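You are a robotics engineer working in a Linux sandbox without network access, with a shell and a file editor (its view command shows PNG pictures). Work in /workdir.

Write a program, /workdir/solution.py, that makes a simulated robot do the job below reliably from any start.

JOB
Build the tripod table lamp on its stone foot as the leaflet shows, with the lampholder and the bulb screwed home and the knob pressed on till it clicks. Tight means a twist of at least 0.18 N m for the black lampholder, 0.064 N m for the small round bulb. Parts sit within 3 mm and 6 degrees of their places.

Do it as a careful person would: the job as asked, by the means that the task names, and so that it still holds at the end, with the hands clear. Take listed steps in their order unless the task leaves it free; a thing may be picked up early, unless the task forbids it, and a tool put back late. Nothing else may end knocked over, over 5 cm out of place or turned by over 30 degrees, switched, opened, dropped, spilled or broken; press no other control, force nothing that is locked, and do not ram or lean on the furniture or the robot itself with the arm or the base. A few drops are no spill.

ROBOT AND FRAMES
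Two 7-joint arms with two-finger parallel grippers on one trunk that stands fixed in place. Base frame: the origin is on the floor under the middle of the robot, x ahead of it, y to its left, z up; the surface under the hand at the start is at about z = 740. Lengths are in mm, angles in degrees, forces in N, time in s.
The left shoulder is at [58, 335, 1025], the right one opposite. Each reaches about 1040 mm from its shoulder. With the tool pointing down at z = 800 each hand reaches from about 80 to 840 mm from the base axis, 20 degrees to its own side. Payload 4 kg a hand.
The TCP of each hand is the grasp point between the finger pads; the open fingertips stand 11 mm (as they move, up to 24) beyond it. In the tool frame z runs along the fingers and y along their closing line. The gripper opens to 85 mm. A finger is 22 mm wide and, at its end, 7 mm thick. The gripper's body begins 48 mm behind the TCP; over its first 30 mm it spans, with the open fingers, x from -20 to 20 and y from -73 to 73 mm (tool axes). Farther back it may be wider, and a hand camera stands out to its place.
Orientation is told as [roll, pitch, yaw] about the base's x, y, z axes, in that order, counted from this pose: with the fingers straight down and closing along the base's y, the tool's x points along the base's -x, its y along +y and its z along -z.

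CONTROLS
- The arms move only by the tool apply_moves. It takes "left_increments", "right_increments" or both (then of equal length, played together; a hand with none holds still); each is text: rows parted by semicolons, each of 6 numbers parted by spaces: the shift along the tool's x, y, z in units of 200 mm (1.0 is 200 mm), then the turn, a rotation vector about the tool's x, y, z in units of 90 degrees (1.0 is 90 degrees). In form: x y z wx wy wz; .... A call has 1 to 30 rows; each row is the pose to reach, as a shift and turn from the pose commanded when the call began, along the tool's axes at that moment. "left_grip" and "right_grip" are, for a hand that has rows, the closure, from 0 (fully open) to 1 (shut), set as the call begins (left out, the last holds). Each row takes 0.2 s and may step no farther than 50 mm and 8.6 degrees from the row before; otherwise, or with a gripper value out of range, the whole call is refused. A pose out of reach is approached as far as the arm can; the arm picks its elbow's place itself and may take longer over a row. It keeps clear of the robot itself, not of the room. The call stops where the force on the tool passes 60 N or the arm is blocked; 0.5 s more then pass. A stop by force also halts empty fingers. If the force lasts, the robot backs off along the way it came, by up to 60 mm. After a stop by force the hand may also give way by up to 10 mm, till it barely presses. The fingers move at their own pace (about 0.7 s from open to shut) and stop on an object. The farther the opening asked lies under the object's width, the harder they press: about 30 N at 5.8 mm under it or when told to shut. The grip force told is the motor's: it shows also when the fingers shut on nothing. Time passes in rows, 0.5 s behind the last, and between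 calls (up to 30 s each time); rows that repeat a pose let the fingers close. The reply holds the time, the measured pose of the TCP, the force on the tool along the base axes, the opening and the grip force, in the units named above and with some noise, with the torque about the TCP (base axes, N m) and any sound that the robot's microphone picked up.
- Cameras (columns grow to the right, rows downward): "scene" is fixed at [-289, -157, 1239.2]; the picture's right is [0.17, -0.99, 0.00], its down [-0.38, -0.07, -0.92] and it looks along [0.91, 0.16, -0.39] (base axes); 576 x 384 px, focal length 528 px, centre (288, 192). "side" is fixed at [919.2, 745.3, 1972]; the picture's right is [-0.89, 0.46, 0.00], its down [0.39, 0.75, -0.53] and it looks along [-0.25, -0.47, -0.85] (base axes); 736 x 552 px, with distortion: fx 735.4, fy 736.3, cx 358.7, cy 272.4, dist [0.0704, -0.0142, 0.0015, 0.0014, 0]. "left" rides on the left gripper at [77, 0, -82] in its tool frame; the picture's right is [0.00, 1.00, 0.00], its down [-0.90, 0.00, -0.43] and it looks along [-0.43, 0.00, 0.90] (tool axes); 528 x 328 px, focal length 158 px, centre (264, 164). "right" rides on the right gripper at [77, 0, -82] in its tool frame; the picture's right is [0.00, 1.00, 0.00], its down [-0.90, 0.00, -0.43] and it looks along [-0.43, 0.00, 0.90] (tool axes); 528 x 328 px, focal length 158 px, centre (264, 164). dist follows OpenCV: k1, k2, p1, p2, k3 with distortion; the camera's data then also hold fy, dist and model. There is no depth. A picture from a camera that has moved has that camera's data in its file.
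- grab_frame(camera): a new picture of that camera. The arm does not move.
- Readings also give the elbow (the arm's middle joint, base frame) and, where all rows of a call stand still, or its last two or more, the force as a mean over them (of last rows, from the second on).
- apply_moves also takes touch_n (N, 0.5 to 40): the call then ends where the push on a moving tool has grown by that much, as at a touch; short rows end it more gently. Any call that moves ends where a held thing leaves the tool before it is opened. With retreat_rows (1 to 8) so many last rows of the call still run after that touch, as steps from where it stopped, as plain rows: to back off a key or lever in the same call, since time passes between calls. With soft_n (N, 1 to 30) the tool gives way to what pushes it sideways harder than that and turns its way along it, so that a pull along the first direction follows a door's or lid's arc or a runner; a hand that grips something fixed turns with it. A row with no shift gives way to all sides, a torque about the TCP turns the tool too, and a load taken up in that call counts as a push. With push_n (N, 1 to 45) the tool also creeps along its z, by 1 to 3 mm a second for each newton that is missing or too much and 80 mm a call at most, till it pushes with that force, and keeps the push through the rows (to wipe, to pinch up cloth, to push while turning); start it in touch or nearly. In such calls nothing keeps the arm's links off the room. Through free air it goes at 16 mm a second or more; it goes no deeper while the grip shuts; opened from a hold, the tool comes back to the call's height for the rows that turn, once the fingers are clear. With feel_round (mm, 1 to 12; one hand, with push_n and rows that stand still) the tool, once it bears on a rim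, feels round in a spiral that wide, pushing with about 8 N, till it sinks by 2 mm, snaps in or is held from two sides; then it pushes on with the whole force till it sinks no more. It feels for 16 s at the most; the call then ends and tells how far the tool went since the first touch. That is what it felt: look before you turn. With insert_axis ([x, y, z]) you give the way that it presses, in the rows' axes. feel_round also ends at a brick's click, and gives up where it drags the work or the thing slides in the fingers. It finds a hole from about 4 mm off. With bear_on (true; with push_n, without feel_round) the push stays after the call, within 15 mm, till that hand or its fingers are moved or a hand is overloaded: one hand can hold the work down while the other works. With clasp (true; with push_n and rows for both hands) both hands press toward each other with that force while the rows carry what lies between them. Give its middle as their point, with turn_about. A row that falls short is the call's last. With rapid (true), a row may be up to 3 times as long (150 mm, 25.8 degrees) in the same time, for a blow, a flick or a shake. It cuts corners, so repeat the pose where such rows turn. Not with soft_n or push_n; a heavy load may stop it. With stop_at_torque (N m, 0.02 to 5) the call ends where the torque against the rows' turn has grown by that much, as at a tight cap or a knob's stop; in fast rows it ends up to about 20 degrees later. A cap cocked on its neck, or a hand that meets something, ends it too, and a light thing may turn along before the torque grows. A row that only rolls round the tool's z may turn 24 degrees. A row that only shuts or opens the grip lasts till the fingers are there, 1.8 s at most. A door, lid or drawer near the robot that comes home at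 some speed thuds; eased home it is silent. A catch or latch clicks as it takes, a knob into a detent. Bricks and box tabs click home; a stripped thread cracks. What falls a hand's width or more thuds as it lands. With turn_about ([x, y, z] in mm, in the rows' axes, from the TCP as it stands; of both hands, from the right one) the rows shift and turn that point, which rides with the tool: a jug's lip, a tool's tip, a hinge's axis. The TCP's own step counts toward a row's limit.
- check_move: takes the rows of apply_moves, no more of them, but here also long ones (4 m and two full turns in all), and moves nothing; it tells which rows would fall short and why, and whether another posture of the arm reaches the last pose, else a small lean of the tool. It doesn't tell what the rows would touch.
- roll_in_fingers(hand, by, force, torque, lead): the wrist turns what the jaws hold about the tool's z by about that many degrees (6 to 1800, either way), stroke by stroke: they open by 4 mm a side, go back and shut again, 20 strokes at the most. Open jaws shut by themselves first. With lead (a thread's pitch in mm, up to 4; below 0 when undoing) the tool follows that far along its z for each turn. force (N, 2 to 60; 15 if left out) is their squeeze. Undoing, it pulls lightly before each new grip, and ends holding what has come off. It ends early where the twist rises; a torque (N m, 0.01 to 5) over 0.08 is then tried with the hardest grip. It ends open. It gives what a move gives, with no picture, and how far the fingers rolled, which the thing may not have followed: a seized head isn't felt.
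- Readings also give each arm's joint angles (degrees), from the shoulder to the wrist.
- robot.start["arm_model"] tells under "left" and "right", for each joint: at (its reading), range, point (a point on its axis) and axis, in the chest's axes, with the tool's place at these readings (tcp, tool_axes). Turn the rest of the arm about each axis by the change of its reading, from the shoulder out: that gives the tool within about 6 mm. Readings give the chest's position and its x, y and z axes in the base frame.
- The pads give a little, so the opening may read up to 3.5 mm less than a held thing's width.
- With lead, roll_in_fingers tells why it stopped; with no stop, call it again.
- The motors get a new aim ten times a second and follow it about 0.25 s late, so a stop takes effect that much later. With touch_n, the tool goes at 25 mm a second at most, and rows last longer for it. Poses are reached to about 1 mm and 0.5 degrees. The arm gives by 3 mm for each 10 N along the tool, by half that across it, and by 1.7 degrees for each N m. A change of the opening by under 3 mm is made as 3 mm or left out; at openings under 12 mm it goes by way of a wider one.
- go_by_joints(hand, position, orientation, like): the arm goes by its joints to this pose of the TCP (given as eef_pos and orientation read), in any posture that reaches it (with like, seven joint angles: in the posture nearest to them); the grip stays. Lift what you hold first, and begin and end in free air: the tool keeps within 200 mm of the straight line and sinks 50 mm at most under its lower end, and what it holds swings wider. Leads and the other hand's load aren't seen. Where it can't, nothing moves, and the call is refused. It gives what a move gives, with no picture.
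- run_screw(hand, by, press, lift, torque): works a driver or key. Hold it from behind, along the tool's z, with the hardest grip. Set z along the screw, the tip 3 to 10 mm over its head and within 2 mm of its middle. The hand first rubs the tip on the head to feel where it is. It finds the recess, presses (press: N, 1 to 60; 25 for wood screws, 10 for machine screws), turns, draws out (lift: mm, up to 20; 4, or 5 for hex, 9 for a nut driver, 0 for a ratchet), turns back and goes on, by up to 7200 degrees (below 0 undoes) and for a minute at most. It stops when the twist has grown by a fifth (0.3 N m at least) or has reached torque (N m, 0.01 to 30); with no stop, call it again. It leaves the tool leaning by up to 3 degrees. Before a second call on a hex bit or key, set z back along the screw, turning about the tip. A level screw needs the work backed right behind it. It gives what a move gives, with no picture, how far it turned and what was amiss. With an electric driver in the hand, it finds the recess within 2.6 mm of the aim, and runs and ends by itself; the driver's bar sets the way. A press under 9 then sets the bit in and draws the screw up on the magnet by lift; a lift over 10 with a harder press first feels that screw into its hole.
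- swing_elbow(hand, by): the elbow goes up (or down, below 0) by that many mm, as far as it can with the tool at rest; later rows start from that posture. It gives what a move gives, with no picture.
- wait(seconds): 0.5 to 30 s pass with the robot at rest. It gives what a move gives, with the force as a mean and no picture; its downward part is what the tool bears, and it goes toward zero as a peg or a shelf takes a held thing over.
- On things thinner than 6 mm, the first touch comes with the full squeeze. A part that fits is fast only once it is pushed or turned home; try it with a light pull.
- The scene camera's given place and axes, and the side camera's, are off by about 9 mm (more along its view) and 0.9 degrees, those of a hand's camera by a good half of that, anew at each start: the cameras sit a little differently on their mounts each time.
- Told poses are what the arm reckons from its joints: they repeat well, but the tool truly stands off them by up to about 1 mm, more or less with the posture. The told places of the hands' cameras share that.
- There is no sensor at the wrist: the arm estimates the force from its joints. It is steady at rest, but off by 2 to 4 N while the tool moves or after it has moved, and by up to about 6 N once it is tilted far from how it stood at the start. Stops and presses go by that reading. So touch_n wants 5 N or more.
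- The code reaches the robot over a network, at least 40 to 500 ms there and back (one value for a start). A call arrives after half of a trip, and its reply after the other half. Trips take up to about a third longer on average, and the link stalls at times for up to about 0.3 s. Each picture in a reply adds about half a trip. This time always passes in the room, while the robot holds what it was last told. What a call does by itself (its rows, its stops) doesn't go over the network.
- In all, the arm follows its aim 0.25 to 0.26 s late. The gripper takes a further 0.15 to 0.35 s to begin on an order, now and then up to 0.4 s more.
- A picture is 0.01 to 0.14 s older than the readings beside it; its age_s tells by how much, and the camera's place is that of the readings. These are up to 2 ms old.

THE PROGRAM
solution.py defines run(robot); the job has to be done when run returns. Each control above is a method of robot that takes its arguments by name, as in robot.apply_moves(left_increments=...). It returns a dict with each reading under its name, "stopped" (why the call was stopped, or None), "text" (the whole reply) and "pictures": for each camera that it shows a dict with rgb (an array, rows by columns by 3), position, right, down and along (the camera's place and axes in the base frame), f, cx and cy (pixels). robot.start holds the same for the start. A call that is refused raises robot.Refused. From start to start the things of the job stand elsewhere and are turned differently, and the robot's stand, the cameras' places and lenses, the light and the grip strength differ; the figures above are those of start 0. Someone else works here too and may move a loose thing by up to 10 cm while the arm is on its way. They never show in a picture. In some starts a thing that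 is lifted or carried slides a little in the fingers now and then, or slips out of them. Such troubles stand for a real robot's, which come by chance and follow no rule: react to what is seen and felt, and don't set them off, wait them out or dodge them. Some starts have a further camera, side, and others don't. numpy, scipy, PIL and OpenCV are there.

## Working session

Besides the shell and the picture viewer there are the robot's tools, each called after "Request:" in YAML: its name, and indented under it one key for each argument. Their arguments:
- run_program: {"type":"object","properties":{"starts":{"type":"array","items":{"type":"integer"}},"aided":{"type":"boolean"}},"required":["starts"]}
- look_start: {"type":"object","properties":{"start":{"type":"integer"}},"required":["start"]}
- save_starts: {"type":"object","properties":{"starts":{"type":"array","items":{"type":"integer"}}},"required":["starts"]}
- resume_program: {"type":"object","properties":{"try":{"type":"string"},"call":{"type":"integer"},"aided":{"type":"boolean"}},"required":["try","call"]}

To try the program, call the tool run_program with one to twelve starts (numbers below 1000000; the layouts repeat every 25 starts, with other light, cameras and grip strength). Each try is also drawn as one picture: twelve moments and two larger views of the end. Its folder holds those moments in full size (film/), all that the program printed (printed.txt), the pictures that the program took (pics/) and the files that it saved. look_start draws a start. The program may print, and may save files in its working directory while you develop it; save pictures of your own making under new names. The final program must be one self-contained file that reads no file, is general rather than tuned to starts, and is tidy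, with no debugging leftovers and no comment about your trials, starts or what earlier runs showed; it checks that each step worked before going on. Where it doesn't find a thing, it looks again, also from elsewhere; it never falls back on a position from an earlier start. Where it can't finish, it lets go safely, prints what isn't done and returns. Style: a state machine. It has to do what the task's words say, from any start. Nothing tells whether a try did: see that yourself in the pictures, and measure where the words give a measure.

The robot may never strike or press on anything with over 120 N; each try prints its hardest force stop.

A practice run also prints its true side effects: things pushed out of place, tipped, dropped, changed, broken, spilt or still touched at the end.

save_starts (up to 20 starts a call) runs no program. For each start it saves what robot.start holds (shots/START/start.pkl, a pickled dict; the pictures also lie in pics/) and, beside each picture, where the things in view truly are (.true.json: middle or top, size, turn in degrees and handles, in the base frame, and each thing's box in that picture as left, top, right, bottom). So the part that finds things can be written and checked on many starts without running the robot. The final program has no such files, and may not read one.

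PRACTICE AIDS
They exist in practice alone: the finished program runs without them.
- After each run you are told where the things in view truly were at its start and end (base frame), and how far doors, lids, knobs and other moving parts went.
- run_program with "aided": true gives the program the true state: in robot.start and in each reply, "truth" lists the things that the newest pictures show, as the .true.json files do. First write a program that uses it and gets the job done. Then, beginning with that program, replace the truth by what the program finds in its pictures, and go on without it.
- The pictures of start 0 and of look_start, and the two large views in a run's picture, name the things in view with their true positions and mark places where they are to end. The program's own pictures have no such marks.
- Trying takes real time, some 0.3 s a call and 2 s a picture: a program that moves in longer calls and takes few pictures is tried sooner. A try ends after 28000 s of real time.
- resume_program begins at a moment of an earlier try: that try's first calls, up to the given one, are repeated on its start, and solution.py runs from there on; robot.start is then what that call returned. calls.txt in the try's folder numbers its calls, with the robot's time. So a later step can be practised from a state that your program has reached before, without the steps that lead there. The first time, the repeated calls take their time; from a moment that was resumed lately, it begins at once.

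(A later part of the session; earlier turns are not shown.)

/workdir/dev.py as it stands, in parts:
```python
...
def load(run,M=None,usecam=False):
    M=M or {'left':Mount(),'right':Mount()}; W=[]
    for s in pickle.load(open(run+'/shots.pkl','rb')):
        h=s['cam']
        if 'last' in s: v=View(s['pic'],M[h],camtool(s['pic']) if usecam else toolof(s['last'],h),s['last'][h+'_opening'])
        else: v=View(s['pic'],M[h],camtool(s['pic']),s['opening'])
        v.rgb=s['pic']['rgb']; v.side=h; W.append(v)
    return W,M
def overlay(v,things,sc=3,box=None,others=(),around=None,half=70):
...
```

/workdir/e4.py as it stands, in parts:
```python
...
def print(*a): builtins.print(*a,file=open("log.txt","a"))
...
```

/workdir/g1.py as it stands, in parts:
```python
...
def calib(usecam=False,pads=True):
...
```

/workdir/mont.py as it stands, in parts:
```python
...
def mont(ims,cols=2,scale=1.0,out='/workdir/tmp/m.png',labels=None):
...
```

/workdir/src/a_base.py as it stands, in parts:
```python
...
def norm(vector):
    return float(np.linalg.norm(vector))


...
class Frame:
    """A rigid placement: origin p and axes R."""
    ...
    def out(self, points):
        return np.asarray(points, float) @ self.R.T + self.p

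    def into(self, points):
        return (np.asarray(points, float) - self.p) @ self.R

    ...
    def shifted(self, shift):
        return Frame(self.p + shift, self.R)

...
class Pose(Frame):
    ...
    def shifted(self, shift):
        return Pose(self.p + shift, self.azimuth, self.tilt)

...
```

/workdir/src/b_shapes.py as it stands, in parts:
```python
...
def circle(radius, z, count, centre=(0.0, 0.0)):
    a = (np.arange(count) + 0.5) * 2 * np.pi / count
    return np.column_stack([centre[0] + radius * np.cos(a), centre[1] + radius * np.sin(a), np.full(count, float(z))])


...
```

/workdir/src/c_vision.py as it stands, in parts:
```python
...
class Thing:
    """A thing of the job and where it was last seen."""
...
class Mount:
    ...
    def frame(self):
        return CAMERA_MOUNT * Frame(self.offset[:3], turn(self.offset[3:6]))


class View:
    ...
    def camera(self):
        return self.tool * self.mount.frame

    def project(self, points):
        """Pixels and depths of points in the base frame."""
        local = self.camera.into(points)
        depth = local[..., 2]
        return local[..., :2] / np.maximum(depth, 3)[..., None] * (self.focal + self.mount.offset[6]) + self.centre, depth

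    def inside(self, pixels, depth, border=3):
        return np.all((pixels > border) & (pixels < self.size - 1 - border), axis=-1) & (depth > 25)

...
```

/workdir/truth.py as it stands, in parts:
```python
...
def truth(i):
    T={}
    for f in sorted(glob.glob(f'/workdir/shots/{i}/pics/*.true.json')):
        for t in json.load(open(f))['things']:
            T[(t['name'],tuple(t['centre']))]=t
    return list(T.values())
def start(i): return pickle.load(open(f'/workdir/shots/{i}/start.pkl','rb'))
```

```bash
cd /workdir && cat dev.py g1.py mont.py truth.py e4.py; ls runs shots/0 shots/0/pics
```

```text
import pickle,glob,time,sys,os,json
src=''.join(open(f).read() for f in sorted(glob.glob('/workdir/src/*.py')))
exec(compile(src,'all','exec'))
from mont import mont
from truth import truth,start
np.set_printoptions(precision=2,suppress=True,linewidth=160)
def toolof(r,h): return Frame(r[h+'_eef_pos'],Rotation.from_euler('xyz',r[h+'_orientation'],degrees=True).as_matrix()@np.diag([-1.,1,-1]))
def camtool(p):
    u,_,vt=np.linalg.svd(np.array([p['right'],p['down'],p['along']]).T)
    return Frame(p['position'],u@vt)*CAMERA_MOUNT.inverse()
def load(run,M=None,usecam=False):
    M=M or {'left':Mount(),'right':Mount()}; W=[]
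    for s in pickle.load(open(run+'/shots.pkl','rb')):
        h=s['cam']
        if 'last' in s: v=View(s['pic'],M[h],camtool(s['pic']) if usecam else toolof(s['last'],h),s['last'][h+'_opening'])
        else: v=View(s['pic'],M[h],camtool(s['pic']),s['opening'])
        v.rgb=s['pic']['rgb']; v.side=h; W.append(v)
    return W,M
def overlay(v,things,sc=3,box=None,others=(),around=None,half=70):
    im=cv2.resize(np.clip(v.image,0,255).astype(np.uint8),None,fx=sc,fy=sc,interpolation=cv2.INTER_CUBIC)
    for t in things:
        P,n,s,g=v.edges(t,1.5,others)
        for u,a,b in zip((v.project(P)[0]+.5)*sc-.5,s,g):
            cv2.circle(im,(int(round(u[0])),int(round(u[1]))),1,(0,255,0) if abs(a)<1 and b>6 else (255,0,255),-1)
    if around is not None:
        u=np.clip(v.project(np.array(around,float))[0],half,v.size-half).astype(int); box=(u[0]-half,u[1]-half,u[0]+half,u[1]+half)
    if box: im=im[box[1]*sc:box[3]*sc,box[0]*sc:box[2]*sc]
    return im
from dev import *
def scene():
    T=[Thing('foot',standing(647,-27,740,44)),Thing('shade',standing(548,-312,740)),Thing('tube',standing(671,270,740)),Thing('collar',standing(569,122,740)),Thing('cup',standing(772,346,740)),Thing('board',standing(387,-72,740,-134)),Thing('rack',standing(702,125,740,-130))]
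    B=T[5].frame
    for n,x,y,z in [('knob',60,-32,18),('sleeve',0,-32,18),('bead',-60,-32,18),('bulb',60,32,6),('holder',0,32,18),('cover',-60,32,18)]: T.append(Thing(n,B*standing(x,y,z)))
    return T
def calib(usecam=False,pads=True):
    W,M=load('runs/005_start0',usecam=usecam); W=W[:27]; T=scene()
    if not pads:
        for v in W: v.opening_=v.opening
        import dev; old=dev.pads_shape
        dev.pads_shape=lambda o: Shape(0,0).rim(1,1000)
    fr={t:(30,30,3,0,0,30 if t.name in('foot','board','rack') else 0) for t in T}
    fit(W,fr,(5,3,2),T,mounts=list(M.values()))
    for m in M.values(): m.known=True
    fit(W,fr,(2,1.5,1.5,1.5),T,mounts=list(M.values()))
    if not pads: dev.pads_shape=old
    return W,M,T
if __name__=='__main__':
  for usecam,pads in((True,False),(False,False),(False,True)):
    t0=time.time(); W,M,T=calib(usecam,pads)
    print(usecam,pads,time.time()-t0,{h:m.offset for h,m in M.items()})
    for t in T:
        e=[v.edges(t,1.5,T) for v in W]; s=np.concatenate([x[2][x[3]>8] for x in e])
        print('  ',t.name,t.frame.p,round(t.frame.yaw,2),np.round(support(W,t,T)[0],2),'bias',np.median(s).round(2),'mad',np.median(abs(s-np.median(s))).round(2))
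    for h in M:
        e=np.array([v.edges(Thing('pads',v.tool,pads_shape(v.opening)),3)[2] for v in W if v.side==h]); print(h,np.median(e,0))
  mont([overlay(W[i],T+[Thing('pads',W[i].tool,pads_shape(85.3))],3,(114,20,414,270),T) for i in (6,8,13,24)],2)
import sys,pickle,numpy as np,cv2
def mont(ims,cols=2,scale=1.0,out='/workdir/tmp/m.png',labels=None):
    ims=[cv2.resize(np.ascontiguousarray(i),None,fx=scale,fy=scale,interpolation=cv2.INTER_CUBIC) for i in ims]
    h=max(i.shape[0] for i in ims); w=max(i.shape[1] for i in ims)
    rows=(len(ims)+cols-1)//cols
    W=np.zeros((rows*h,cols*w,3),np.uint8)
    for k,i in enumerate(ims):
        if i.ndim==2: i=np.dstack([i]*3)
        i=np.ascontiguousarray(i)
        if labels: cv2.putText(i,str(labels[k]),(3,14),0,0.5,(255,255,0),1)
        W[k//cols*h:k//cols*h+i.shape[0],k%cols*w:k%cols*w+i.shape[1]]=i
    cv2.imwrite(out,W[...,::-1])
if __name__=='__main__':
    S=pickle.load(open(sys.argv[1]+'/shots.pkl','rb'))
    idx=eval(sys.argv[2]) if len(sys.argv)>2 else range(len(S))
    mont([S[i]['pic']['rgb'] for i in idx],int(sys.argv[3]) if len(sys.argv)>3 else 2,float(sys.argv[4]) if len(sys.argv)>4 else 1.5,labels=[f"{i} {S[i]['tag']}" for i in idx])
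import json,glob,pickle,numpy as np
def truth(i):
    T={}
    for f in sorted(glob.glob(f'/workdir/shots/{i}/pics/*.true.json')):
        for t in json.load(open(f))['things']:
            T[(t['name'],tuple(t['centre']))]=t
    return list(T.values())
def start(i): return pickle.load(open(f'/workdir/shots/{i}/start.pkl','rb'))
import pickle,time,builtins
def print(*a): builtins.print(*a,file=open("log.txt","a"))
def run(robot):
    t0=time.time()
    A={s:Arm(robot,s) for s in('left','right')}
    shots=[]
    def snap(a,tag):
        r=robot.grab_frame(camera=a.side)
        shots.append(dict(tag=tag,cam=a.side,pic=r['pictures'][a.side],opening=a.opening,joints=a.read('joint angles')))
        print(a.side,tag,a.read('joint angles'),a.read('elbow'),np.round(a.tool.p-a.aim.p,1),a.reply['t'],round(time.time()-t0))
    def at(a,b,r,z,tw,tilt): return Pose(np.r_[(a.shoulder+heading(b*a.outward)*r)[:2],z],(b+tw)*a.outward,tilt)
    def park(a): return at(a,50,340,1100,0,0)
    for a in A.values():
        print(a.side,a.aim.azimuth,a.read('joint angles'))
    a=A['right']; print(a.follow([a.aim.at_height(1090),park(a)])); print(a.read('joint angles'))
    for s in('left','right'):
        a=A[s]
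        if s=='left': a.follow([a.aim.at_height(1090)])
        for k in [(-30,480,1070,-100,0),(-25,600,1070,0,25),(25,500,1070,-40,20),(30,380,1070,100,0)] if s=='left' else [(10,450,1070,70,10),(-20,560,1070,0,25),(-50,480,1070,-70,10)]:
            p=at(a,*k)
            print(a.can_follow([p]),a.follow([p,p])); snap(a,str(k))
        print(a.follow([park(a)]),a.read('joint angles'))
    print(robot.check_move(right_increments='0.1 0 0 0 0 0'))
    pickle.dump(shots,open('shots.pkl','wb'))
runs:
003_start7
004_start0
005_start0
006_start2
007_start3
007_start4
008_start14
008_start15
008_start17
008_start21
008_start24

shots/0:
pics
start.pkl

shots/0/pics:
000_left.json
000_left.png
000_left.true.json
000_right.json
000_right.png
000_right.true.json
000_scene.json
000_scene.png
000_scene.true.json
000_side.json
000_side.png
000_side.true.json
```

View /workdir/start0/pics/000_side.png

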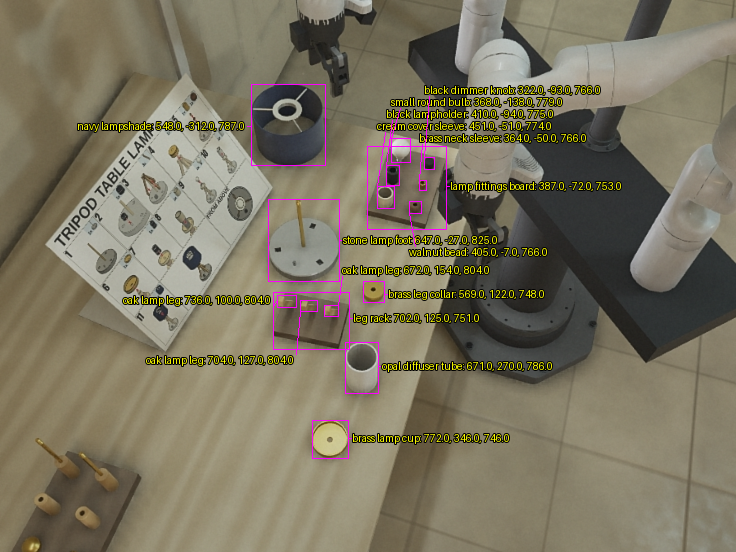

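View /workdir/start0/pics/000_scene.png

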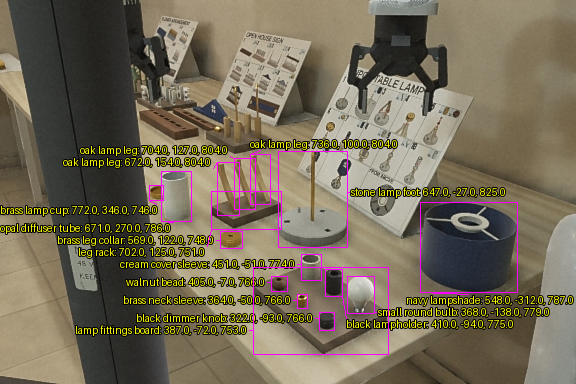

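```bash
cd /workdir && python3 -c "
from truth import *
for t in truth(0): print(t)
s=start(0); print(s.keys())
"; python3 mont.py runs/005_start0 "[0,3,6,8,10,13,16,19,21,24,28,30]" 3 1.2
```

```text
{'name': 'stone lamp foot', 'centre': [647.0, -27.0, 825.0], 'size': [140.0, 140.0, 170.0], 'yaw': 134.0, 'tilt': 0, 'foot_top_z': [740.0, 910.0], 'box': [268, 199, 339, 281]}
{'name': 'oak lamp leg', 'centre': [672.0, 154.0, 804.0], 'size': [53.0, 10.0, 114.0], 'yaw': -130.0, 'tilt': 3, 'foot_top_z': [746.0, 862.0], 'box': [324, 305, 338, 316]}
{'name': 'oak lamp leg', 'centre': [704.0, 127.0, 804.0], 'size': [53.0, 10.0, 114.0], 'yaw': -130.0, 'tilt': 3, 'foot_top_z': [746.0, 862.0], 'box': [300, 300, 317, 311]}
{'name': 'oak lamp leg', 'centre': [736.0, 100.0, 804.0], 'size': [53.0, 10.0, 114.0], 'yaw': -130.0, 'tilt': 3, 'foot_top_z': [746.0, 862.0], 'box': [277, 295, 296, 307]}
{'name': 'brass leg collar', 'centre': [569.0, 122.0, 748.0], 'size': [41.0, 41.0, 16.0], 'yaw': -51.0, 'tilt': 0, 'foot_top_z': [740.0, 756.0], 'box': [363, 281, 384, 302]}
{'name': 'walnut bead', 'centre': [405.0, -7.0, 766.0], 'size': [26.0, 26.0, 16.0], 'yaw': -134.0, 'tilt': 0, 'foot_top_z': [758.0, 774.0], 'box': [409, 201, 421, 213]}
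{'name': 'brass neck sleeve', 'centre': [364.0, -50.0, 766.0], 'size': [15.0, 15.0, 16.0], 'yaw': -134.0, 'tilt': 0, 'foot_top_z': [758.0, 774.0], 'box': [419, 180, 426, 190]}
{'name': 'brass lamp cup', 'centre': [772.0, 346.0, 746.0], 'size': [62.0, 62.0, 13.0], 'yaw': -39.0, 'tilt': 0, 'foot_top_z': [740.0, 753.0], 'box': [312, 420, 348, 458]}
{'name': 'cream cover sleeve', 'centre': [451.0, -51.0, 774.0], 'size': [33.0, 33.0, 32.0], 'yaw': -134.0, 'tilt': 0, 'foot_top_z': [758.0, 790.0], 'box': [377, 186, 394, 208]}
{'name': 'opal diffuser tube', 'centre': [671.0, 270.0, 786.0], 'size': [56.0, 56.0, 92.0], 'yaw': -114.0, 'tilt': 0, 'foot_top_z': [740.0, 832.0], 'box': [345, 342, 378, 393]}
{'name': 'navy lampshade', 'centre': [548.0, -312.0, 787.0], 'size': [150.0, 150.0, 95.0], 'yaw': 121.0, 'tilt': 0, 'foot_top_z': [740.0, 835.0], 'box': [251, 84, 325, 165]}
{'name': 'black lampholder', 'centre': [410.0, -94.0, 775.0], 'size': [26.0, 26.0, 34.0], 'yaw': -134.0, 'tilt': 0, 'foot_top_z': [758.0, 792.0], 'box': [386, 165, 399, 185]}
{'name': 'small round bulb', 'centre': [368.0, -138.0, 779.0], 'size': [40.0, 40.0, 67.0], 'yaw': -134.0, 'tilt': 0, 'foot_top_z': [746.0, 813.0], 'box': [391, 138, 410, 162]}
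{'name': 'black dimmer knob', 'centre': [322.0, -93.0, 766.0], 'size': [22.0, 22.0, 16.0], 'yaw': -134.0, 'tilt': 0, 'foot_top_z': [758.0, 774.0], 'box': [424, 157, 434, 169]}
{'name': 'lamp fittings board', 'centre': [387.0, -72.0, 753.0], 'size': [180.0, 125.0, 26.0], 'yaw': -134.0, 'tilt': 0, 'foot_top_z': [740.0, 766.0], 'box': [367, 146, 446, 229]}
{'name': 'leg rack', 'centre': [702.0, 125.0, 751.0], 'size': [85.0, 125.0, 22.0], 'yaw': -130.0, 'tilt': 0, 'foot_top_z': [740.0, 762.0], 'box': [273, 292, 349, 349]}
dict_keys(['stopped', 'text', 't', 'left_eef_pos', 'left_orientation', 'left_wrist_force', 'left_torque', 'left_opening', 'left_gripper_force', 'left_joint angles', 'left_elbow', 'right_eef_pos', 'right_orientation', 'right_wrist_force', 'right_torque', 'right_opening', 'right_gripper_force', 'right_joint angles', 'right_elbow', 'chest position', 'chest axes', 'pictures', 'arm_model'])
```

View /workdir/tmp/m.png

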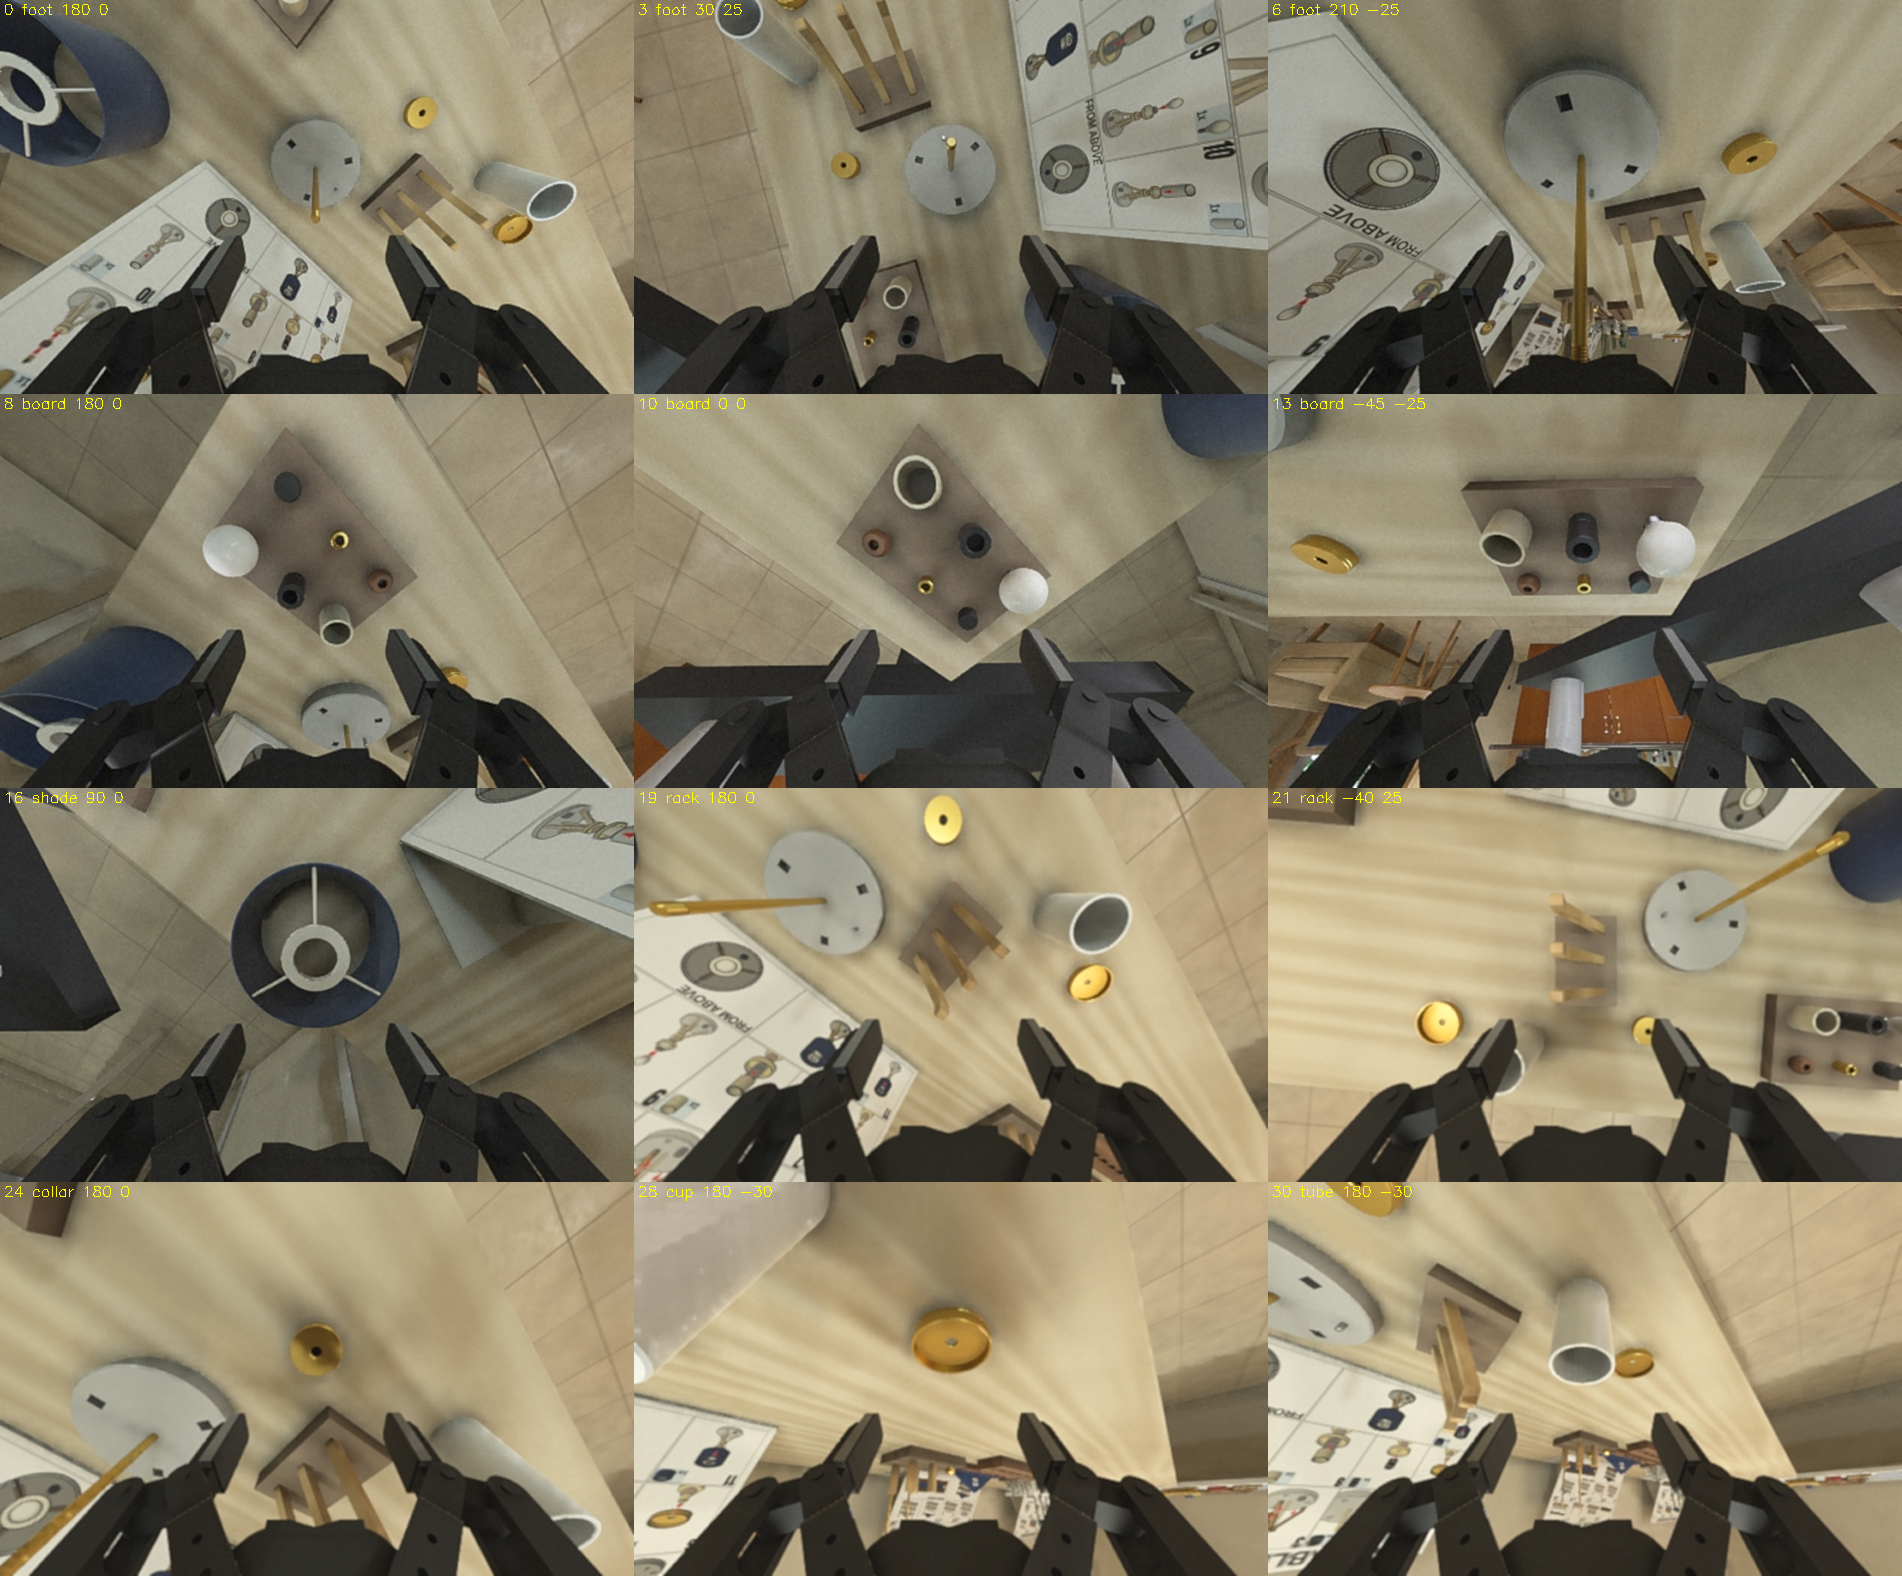

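```bash
cd /workdir && cat > g2.py <<'EOF'
from g1 import *
W,M,T=calib()
for t in T: print(t.name,t.frame.p,round(t.frame.yaw,2))
pickle.dump(({h:m.offset for h,m in M.items()},[(t.name,t.frame.p,t.frame.R) for t in T]),open('tmp/cal0.pkl','wb'))
F=T[0].frame; Rk=T[6].frame
def rect(v,frame,xs,zs,res=0.2):
    x,z=np.meshgrid(np.arange(xs[0],xs[1],res),np.arange(zs[1],zs[0],-res))
    P=frame.out(np.stack([x,0*x,z],-1)); u,d=v.project(P); u=u.astype(np.float32)
    return cv2.remap(v.rgb,u[...,0],u[...,1],cv2.INTER_CUBIC)
ims=[];lab=[]
for i,v in enumerate(W):
    e=F.into(v.camera.p); u,d=v.project(F.out((45,0,25)))
    if v.inside(u,d) and d<300:
        print(i,e,u,d)
        ims.append(overlay(v,[],10,around=F.out((45,0,25)),half=18)); lab.append(i)
        for r,z,c in((45,20,(255,0,0)),(45,32,(0,255,0))):
            uu=(v.project(F.out((r,0,z)))[0]-(u.astype(int)-18)+.5)*10-.5
            ims[-1]=np.ascontiguousarray(ims[-1]); cv2.circle(ims[-1],tuple(int(x) for x in uu),2,c,-1)
mont(ims,4,labels=lab)
EOF
python3 g2.py
```

```text
foot [647.83 -26.86 740.03] 43.6
shade [ 548.34 -311.64  740.28] 0.0
tube [670.8  271.14 740.04] 0.0
collar [569.73 122.34 739.75] 0.0
cup [773.28 349.48 737.28] 0.0
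board [386.92 -72.07 739.36] -133.88
rack [702.84 125.98 739.46] -129.73
knob [322.14 -93.19 756.08] -134.0
sleeve [363.9  -49.98 756.86] -134.0
bead [405.42  -6.7  757.51] -134.0
bulb [ 368.35 -137.7   745.83] -134.0
holder [409.79 -94.4  756.85] -134.0
cover [451.68 -51.02 757.51] -134.0
1 [ 18.49  81.16 304.34] [286.61 133.18] 283.97124008667606
3 [-40.12  10.79 313.52] [257.97 116.42] 288.348094222176
4 [-13.94  39.71 313.14] [238.21 133.89] 288.1783404383812
5 [-28.   -29.16 312.9 ] [280.91 123.3 ] 287.6183405088839
6 [-108.57   27.56  163.83] [269.19 158.48] 208.6075630876632
7 [-119.63   29.57  240.12] [269.55  82.2 ] 242.23331044757714
11 [-256.27  109.91  203.8 ] [ 46.   193.95] 214.6148505652038
15 [-307.65 -100.99  258.04] [434.24 200.53] 291.7219732373302
17 [-288.9  -119.78  264.86] [53.8 58.2] 239.3939446062222
19 [103.99 116.3  276.9 ] [183.36 116.24] 244.12186227168226
20 [129.29 240.59 203.63] [202.83 140.91] 287.841959834596
21 [142.53 103.62 282.45] [330.27 105.58] 256.4244605750061
23 [ 18.16  60.26 241.55] [203.73  29.9 ] 165.70362822076797
24 [ 14.82 191.77 155.56] [163.16 234.79] 184.22529344266454
25 [ 29.14 176.96 158.72] [400.98   4.45] 133.19118218104683
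26 [-32.73 238.91 113.18] [182.51 199.54] 231.939531723625
```

View /workdir/tmp/m.png

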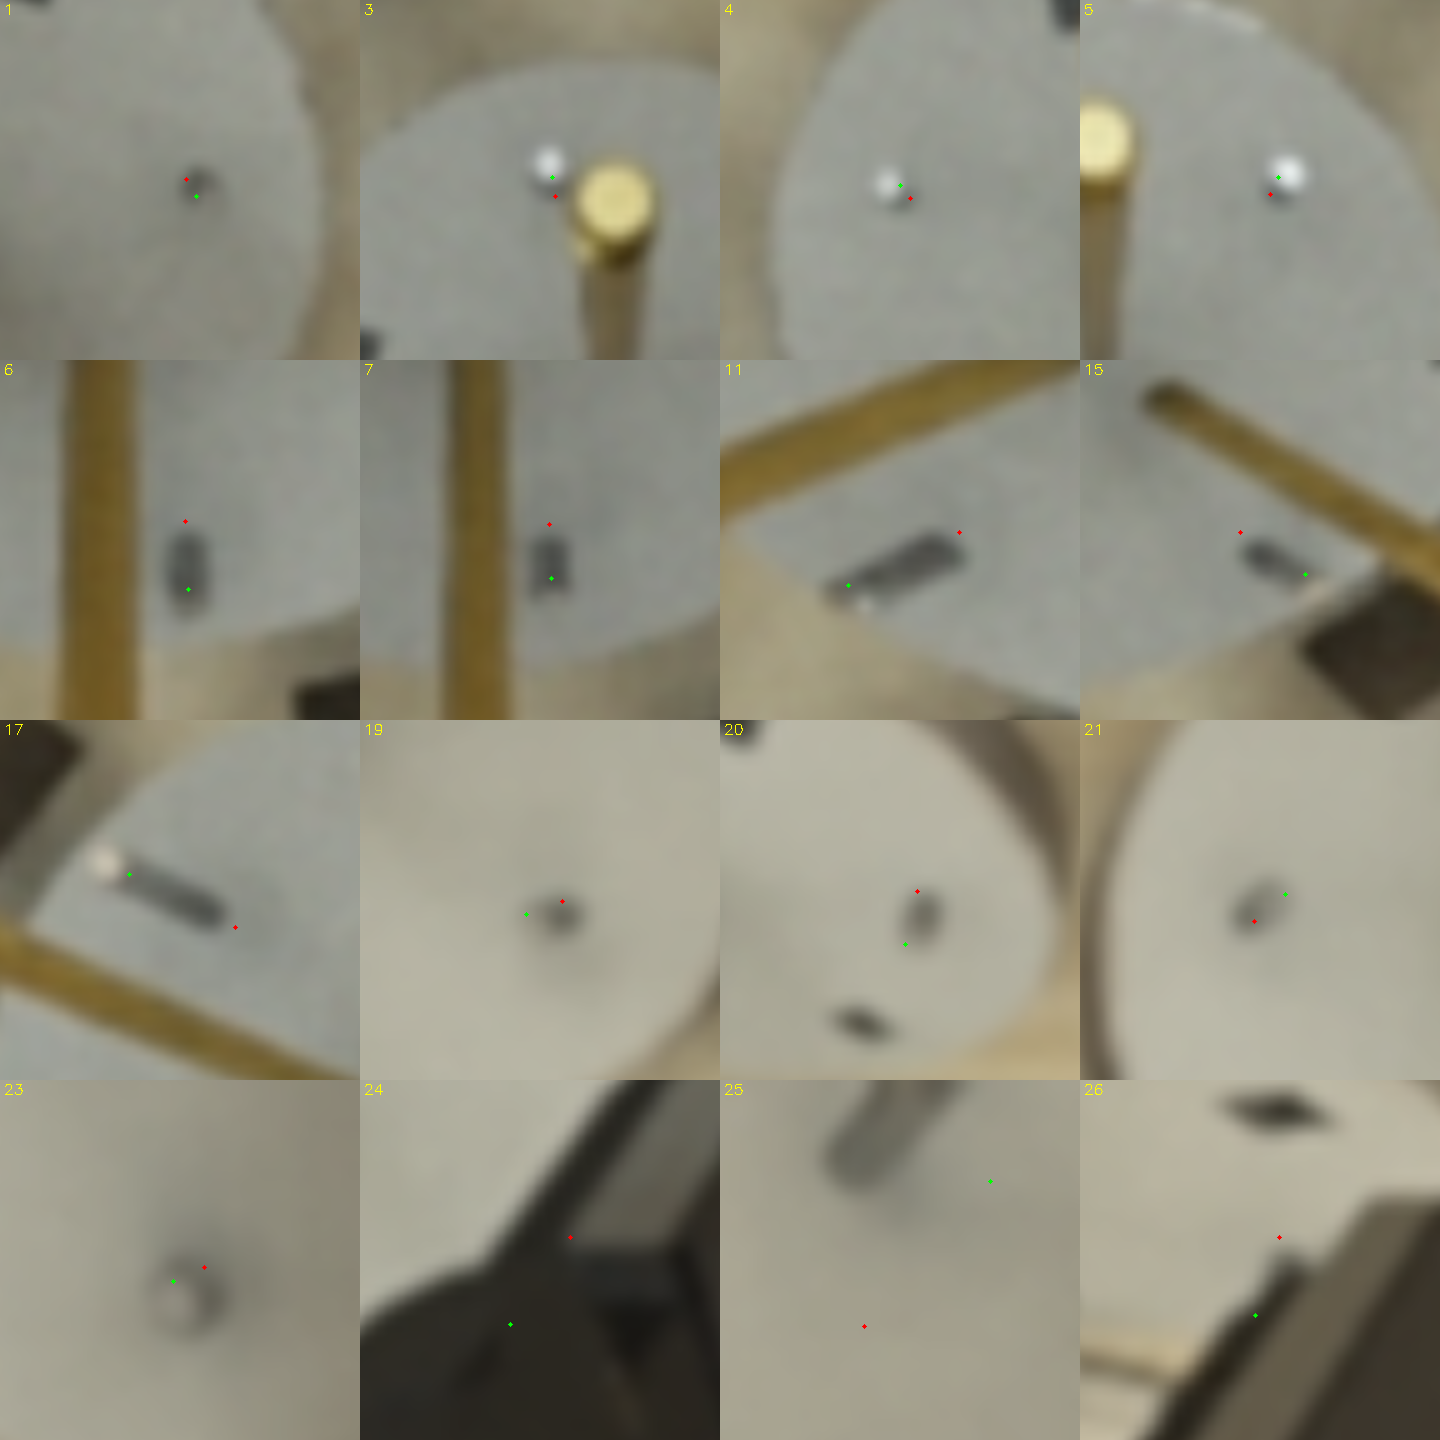

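```bash
cd /workdir && cat >> dev.py <<'EOF'
def cal0():
    offs,things=pickle.load(open('/workdir/tmp/cal0.pkl','rb'))
    W,M=load('/workdir/runs/005_start0')
    for h in M: M[h].offset=offs[h]; M[h].known=True
    return W,M,[Thing(n,Frame(p,R)) for n,p,R in things]
def rect(v,frame,xs,zs,res=0.2):
    x,z=np.meshgrid(np.arange(xs[0],xs[1],res),np.arange(zs[1],zs[0],-res))
    P=frame.out(np.stack([x,0*x,z],-1)); u,d=v.project(P); u=u.astype(np.float32)
    return cv2.remap(v.rgb,u[...,0],u[...,1],cv2.INTER_CUBIC)
EOF
cat > g3.py <<'EOF'
from dev import *
from scipy.optimize import least_squares
W,M,T=cal0(); F=T[0].frame; Rk=T[6].frame
obs={3:(548-360,163),4:(888-720,185),5:(1289-1080,173),17:(103,862-720),23:(175,1297-1080)}
def res(p):
    r=[]
    for i,(x,y) in obs.items():
        v=W[i]; u=v.project(F.out((45,0,25)))[0].astype(int)-18
        r+=list(v.project(F.out(p))[0]-((np.array([x,y])+.5)/10-.5+u))
    return r
s=least_squares(res,[48,0,32]); print(s.x,s.fun)
ims=[];lab=[]
for i,v in enumerate(W[:27]):
    e=Rk.into(v.camera.p); u,d=v.project(Rk.out([(20,0,20),(-25,0,120)]))
    if v.inside(u,d).all() and abs(e[1])>90 and norm(e)<420:
        y=42*np.sign(e[1]); print(i,e)
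        im=np.ascontiguousarray(rect(v,Rk.shifted(Rk.R[:,1]*(y+5*np.sign(y))),(-45,45),(0,135),0.25))
        for x,z in LEG_OUTLINE: cv2.circle(im,(int((x+20+45)*4),int((135-7-z)*4)),2,(255,0,0),-1)
        ims.append(im); lab.append(i)
mont(ims,5,labels=lab)
EOF
python3 g3.py
```

```text
[46.27  0.27 33.93] [ 0.14  0.41  0.33 -0.17 -0.55 -0.42  0.09 -0.12 -0.17  0.38]
20 [  -3.63 -168.57  204.19]
26 [ 157.48 -185.7   113.75]
```

View /workdir/tmp/m.png

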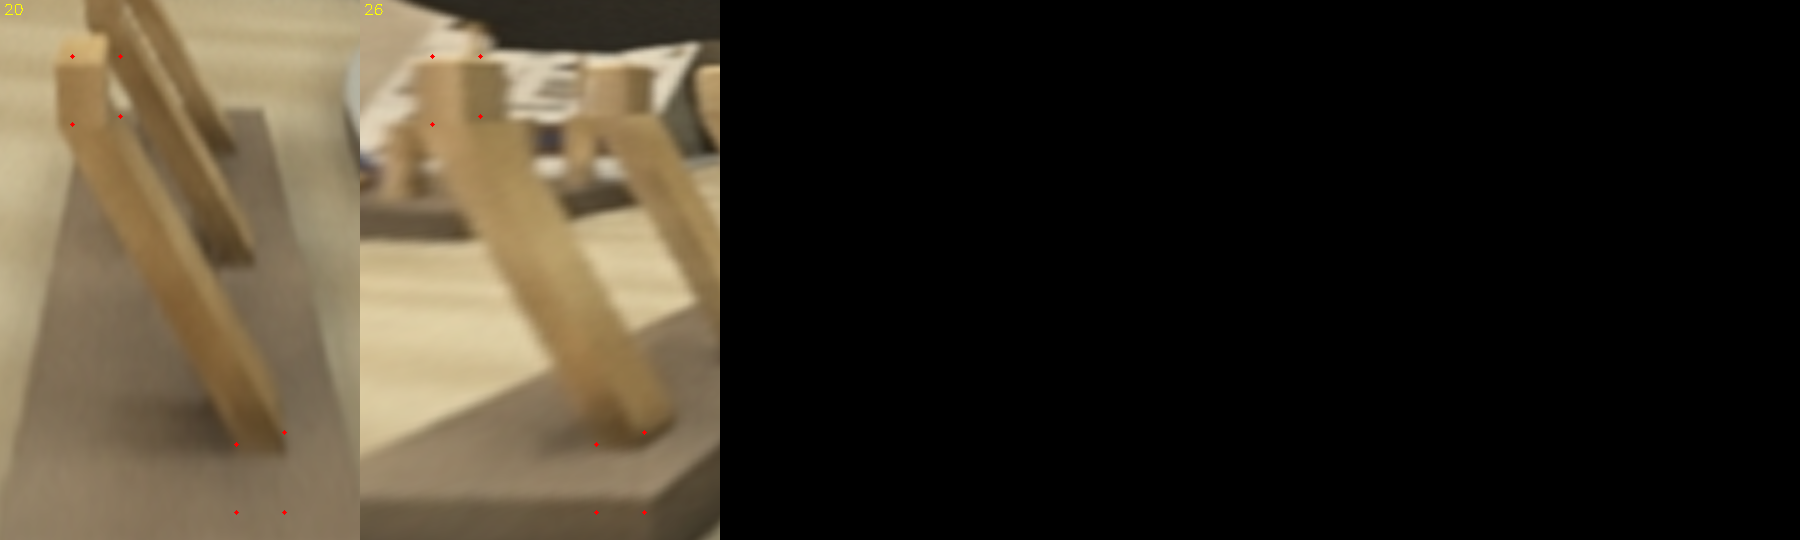

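```bash
cd /workdir && python3 -c "
from truth import *
import numpy as np
np.set_printoptions(precision=1,suppress=True,linewidth=160)
s=start(0)
for h in ('left','right'):
    for k,v in s['arm_model'][h].items(): print(h,k,np.array(v).tolist())
print(s['text'][:1500])
L=np.array([58,335]);R=np.array([58,-335])
for i in range(25):
    T=truth(i); o=[]
    for n in ('foot','rack','board','collar','cup','tube','shade'):
        t=[t for t in T if t['name'].endswith(n)]
        if t:
            c=np.array(t[0]['centre'][:2]); o.append('%s(%d,%d) %d/%d'%(n[:2],c[0],c[1],np.linalg.norm(c-L),np.linalg.norm(c-R)))
    print(i,' '.join(o))
"
```

```text
left at [-27.13, 26.05, -56.96, 85.28, 21.92, 80.44, 149.17]
left range [[-175.0, 175.0], [-126.0, 126.0], [-175.0, 175.0], [2.0, 145.0], [-175.0, 175.0], [-117.0, 117.0], [-175.0, 175.0]]
left point [[60.0, 330.0, -128.4], [57.6, 334.8, 0.0], [136.9, 382.6, 189.0], [216.4, 419.5, 380.3], [390.4, 309.0, 348.4], [480.1, 255.4, 330.9], [480.2, 255.2, 163.5]]
left axis [[0.0, 0.0, -1.0], [-0.456, 0.89, 0.0], [0.3909, 0.2003, 0.8984], [0.4216, 0.8286, -0.3682], [0.8476, -0.5044, -0.1647], [0.5114, 0.8593, 0.0001], [0.0013, -0.0007, -1.0]]
left slides [False, False, False, False, False, False, False]
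left tcp [480.4, 255.1, 21.4]
left tool_axes [[-1.0, -0.0012, -0.0013], [-0.0012, 1.0, -0.0007], [0.0013, -0.0007, -1.0]]
right at [-6.09, 30.57, -43.33, 75.91, 20.72, 81.33, 143.82]
right range [[-175.0, 175.0], [-126.0, 126.0], [-175.0, 175.0], [2.0, 145.0], [-175.0, 175.0], [-117.0, 117.0], [-175.0, 175.0]]
right point [[60.0, -330.0, -128.4], [59.4, -335.3, 0.0], [165.2, -353.0, 181.1], [268.3, -359.4, 364.5], [431.3, -232.6, 335.6], [515.7, -170.6, 319.8], [516.0, -170.4, 152.4]]
right axis [[0.0, 0.0, 1.0], [0.1061, 0.9944, 0.0], [-0.5057, 0.054, -0.861], [-0.5103, 0.786, 0.349], [-0.7978, -0.5841, 0.1492], [-0.5909, 0.8068, -0.001], [-0.0019, -0.0002, 1.0]]
right slides [False, False, False, False, False, False, False]
right tcp [516.2, -170.4, 10.3]
right tool_axes [[-1.0, -0.0007, -0.0019], [-0.0007, 1.0, 0.0002], [0.0019, 0.0002, -1.0]]
t: 0.0
left_eef_pos: [480.6, 255.0, 1046.4]
left_orientation: [0.0, -0.1, 0.1]
left_wrist_force: [0.0, 0.0, 0.0]
left_torque: [0.0, 0.0, 0.0]
left_opening: 85.3
left_gripper_force: 0.0
left_joint angles: [-27.1, 26.1, -57.0, 85.3, 21.9, 80.4, 149.2]
left_elbow: [217.0, 418.9, 1405.0]
right_eef_pos: [516.1, -170.5, 1035.2]
right_orientation: [0.0, -0.1, 0.0]
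right_wrist_force: [0.0, 0.0, 0.0]
right_torque: [0.0, 0.0, 0.0]
right_opening: 85.3
right_gripper_force: 0.0
right_joint angles: [-6.1, 30.6, -43.3, 75.9, 20.7, 81.3, 143.8]
right_elbow: [268.1, -359.0, 1389.1]
chest position: [0.1, 0.1, 1024.7]
chest axes: [[1.0, -0.0002, 0.0], [0.0002, 1.0, 0.0], [0.0, 0.0, 1.0]]
0 fo(647,-27) 691/664 ra(702,125) 677/791 bo(387,-72) 523/421 co(569,122) 553/685 cu(772,346) 714/986 tu(671,270) 616/861 sh(548,-312) 811/490
1 fo(727,-220) 869/678 ra(673,-17) 708/692 bo(394,-204) 635/360 co(800,80) 784/850 cu(598,-82) 682/596 tu(703,136) 675/798 sh(546,-372) 859/489
2 fo(638,-82) 714/632 ra(703,106) 684/781 bo(388,-163) 597/372 co(521,-6) 575/567 cu(784,214) 736/910 tu(778,-26) 805/783 sh(538,-280) 780/483
3 fo(451,387) 396/822 ra(429,546) 426/955 bo(278,198) 259/576 co(287,366) 231/737 cu(252,568) 303/923 tu(492,667) 546/1091 sh(481,200) 444/682
4 fo(658,-109) 746/641 bo(433,-213) 664/394 co(578,-31) 635/602 cu(615,66) 618/686 tu(742,-222) 882/693 sh(659,-388) 940/603
5 fo(643,-138) 752/617 ra(572,41) 592/636 bo(343,-125) 541/354 co(757,56) 752/800 cu(636,210) 591/794 tu(496,-69) 595/512 sh(524,-292) 781/467
6 fo(481,340) 423/796 ra(318,411) 270/790 bo(298,172) 290/560 co(287,309) 230/683 cu(413,553) 416/956 tu(343,655) 428/1030 sh(539,107) 532/653
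7 fo(440,386) 385/815 ra(284,555) 315/918 bo(320,164) 312/563 co(499,631) 531/1061 cu(267,415) 223/778 tu(562,525) 538/996 sh(515,184) 481/691
8 fo(690,-93) 763/676 ra(664,147) 634/774 bo(425,-52) 533/463 co(548,33) 575/612 cu(720,247) 667/881 tu(856,37) 851/880 sh(585,-298) 823/528
9 fo(641,-141) 752/614 ra(577,67) 584/656 bo(332,-127) 537/344 co(813,-47) 846/808 cu(650,247) 598/830 tu(773,69) 762/821 sh(469,-283) 742/414
10 fo(494,356) 436/817 ra(315,529) 322/901 co(509,530) 491/975 cu(383,682) 475/1067 tu(275,385) 222/751 sh(466,177) 437/654
11 fo(496,365) 439/825 ra(316,428) 274/805 bo(303,186) 286/575 co(495,551) 487/987 cu(417,651) 478/1049 tu(312,616) 378/984 sh(589,148) 562/717
12 fo(691,-73) 753/685 bo(389,-118) 561/395 co(790,6) 802/807 cu(601,76) 601/681 tu(818,222) 768/942 sh(538,-239) 748/489
13 fo(656,-101) 740/642 ra(663,136) 636/766 bo(421,-56) 533/457 co(600,48) 613/663 cu(778,283) 721/948 tu(805,-16) 825/812 sh(549,-268) 777/495
14 fo(492,482) 458/925 ra(294,506) 291/873 bo(307,201) 282/591 co(262,367) 206/731 cu(284,625) 367/986 tu(502,648) 543/1078 sh(532,171) 501/693
15 fo(750,-76) 804/738 ra(682,138) 654/783 bo(443,-55) 548/476 co(880,-22) 896/879 cu(781,230) 730/917 tu(593,43) 609/655 sh(555,-231) 753/507
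16 fo(642,34) 657/690 ra(595,281) 539/817 bo(377,28) 442/483 co(552,-56) 630/567 cu(715,216) 667/857 tu(770,352) 712/989 sh(455,-144) 622/440
17 fo(665,-24) 705/682 ra(761,160) 724/859 bo(446,47) 483/544 co(689,280) 633/881 cu(964,153) 924/1029 tu(573,210) 529/749 sh(565,-234) 762/516
18 fo(662,31) 676/706 ra(709,229) 659/861 bo(395,-4) 478/472 co(522,171) 492/686 cu(854,278) 798/1004 tu(815,137) 782/892 sh(522,-175) 689/490
19 fo(465,352) 407/798 ra(289,429) 249/798 bo(268,146) 282/524 co(505,470) 466/920 cu(277,601) 344/961 tu(445,683) 520/1089 sh(491,155) 468/653
20 fo(609,13) 638/651 ra(658,162) 624/779 bo(386,-77) 526/417 co(524,-114) 647/515 cu(781,32) 783/810 tu(535,209) 493/723 sh(626,-264) 825/572
21 fo(424,340) 366/767 ra(345,485) 323/868 bo(310,101) 343/503 co(277,355) 219/723 cu(331,635) 405/1007 tu(472,575) 478/999 sh(638,108) 622/729
22 fo(666,-49) 719/671 ra(631,203) 588/785 bo(404,-22) 497/466 co(757,121) 731/834 cu(787,273) 731/949 tu(556,103) 549/663 sh(499,-187) 683/465
23 fo(563,-126) 683/546 ra(622,80) 618/700 bo(334,-195) 597/309 co(459,-47) 553/493 cu(793,166) 754/889 tu(783,-63) 827/774 sh(474,-318) 774/416
24 fo(632,-235) 808/582 ra(633,35) 648/683 bo(446,-197) 658/411 co(560,-89) 657/559 cu(751,-29) 782/757 tu(835,120) 806/900 sh(647,-498) 1020/611
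```

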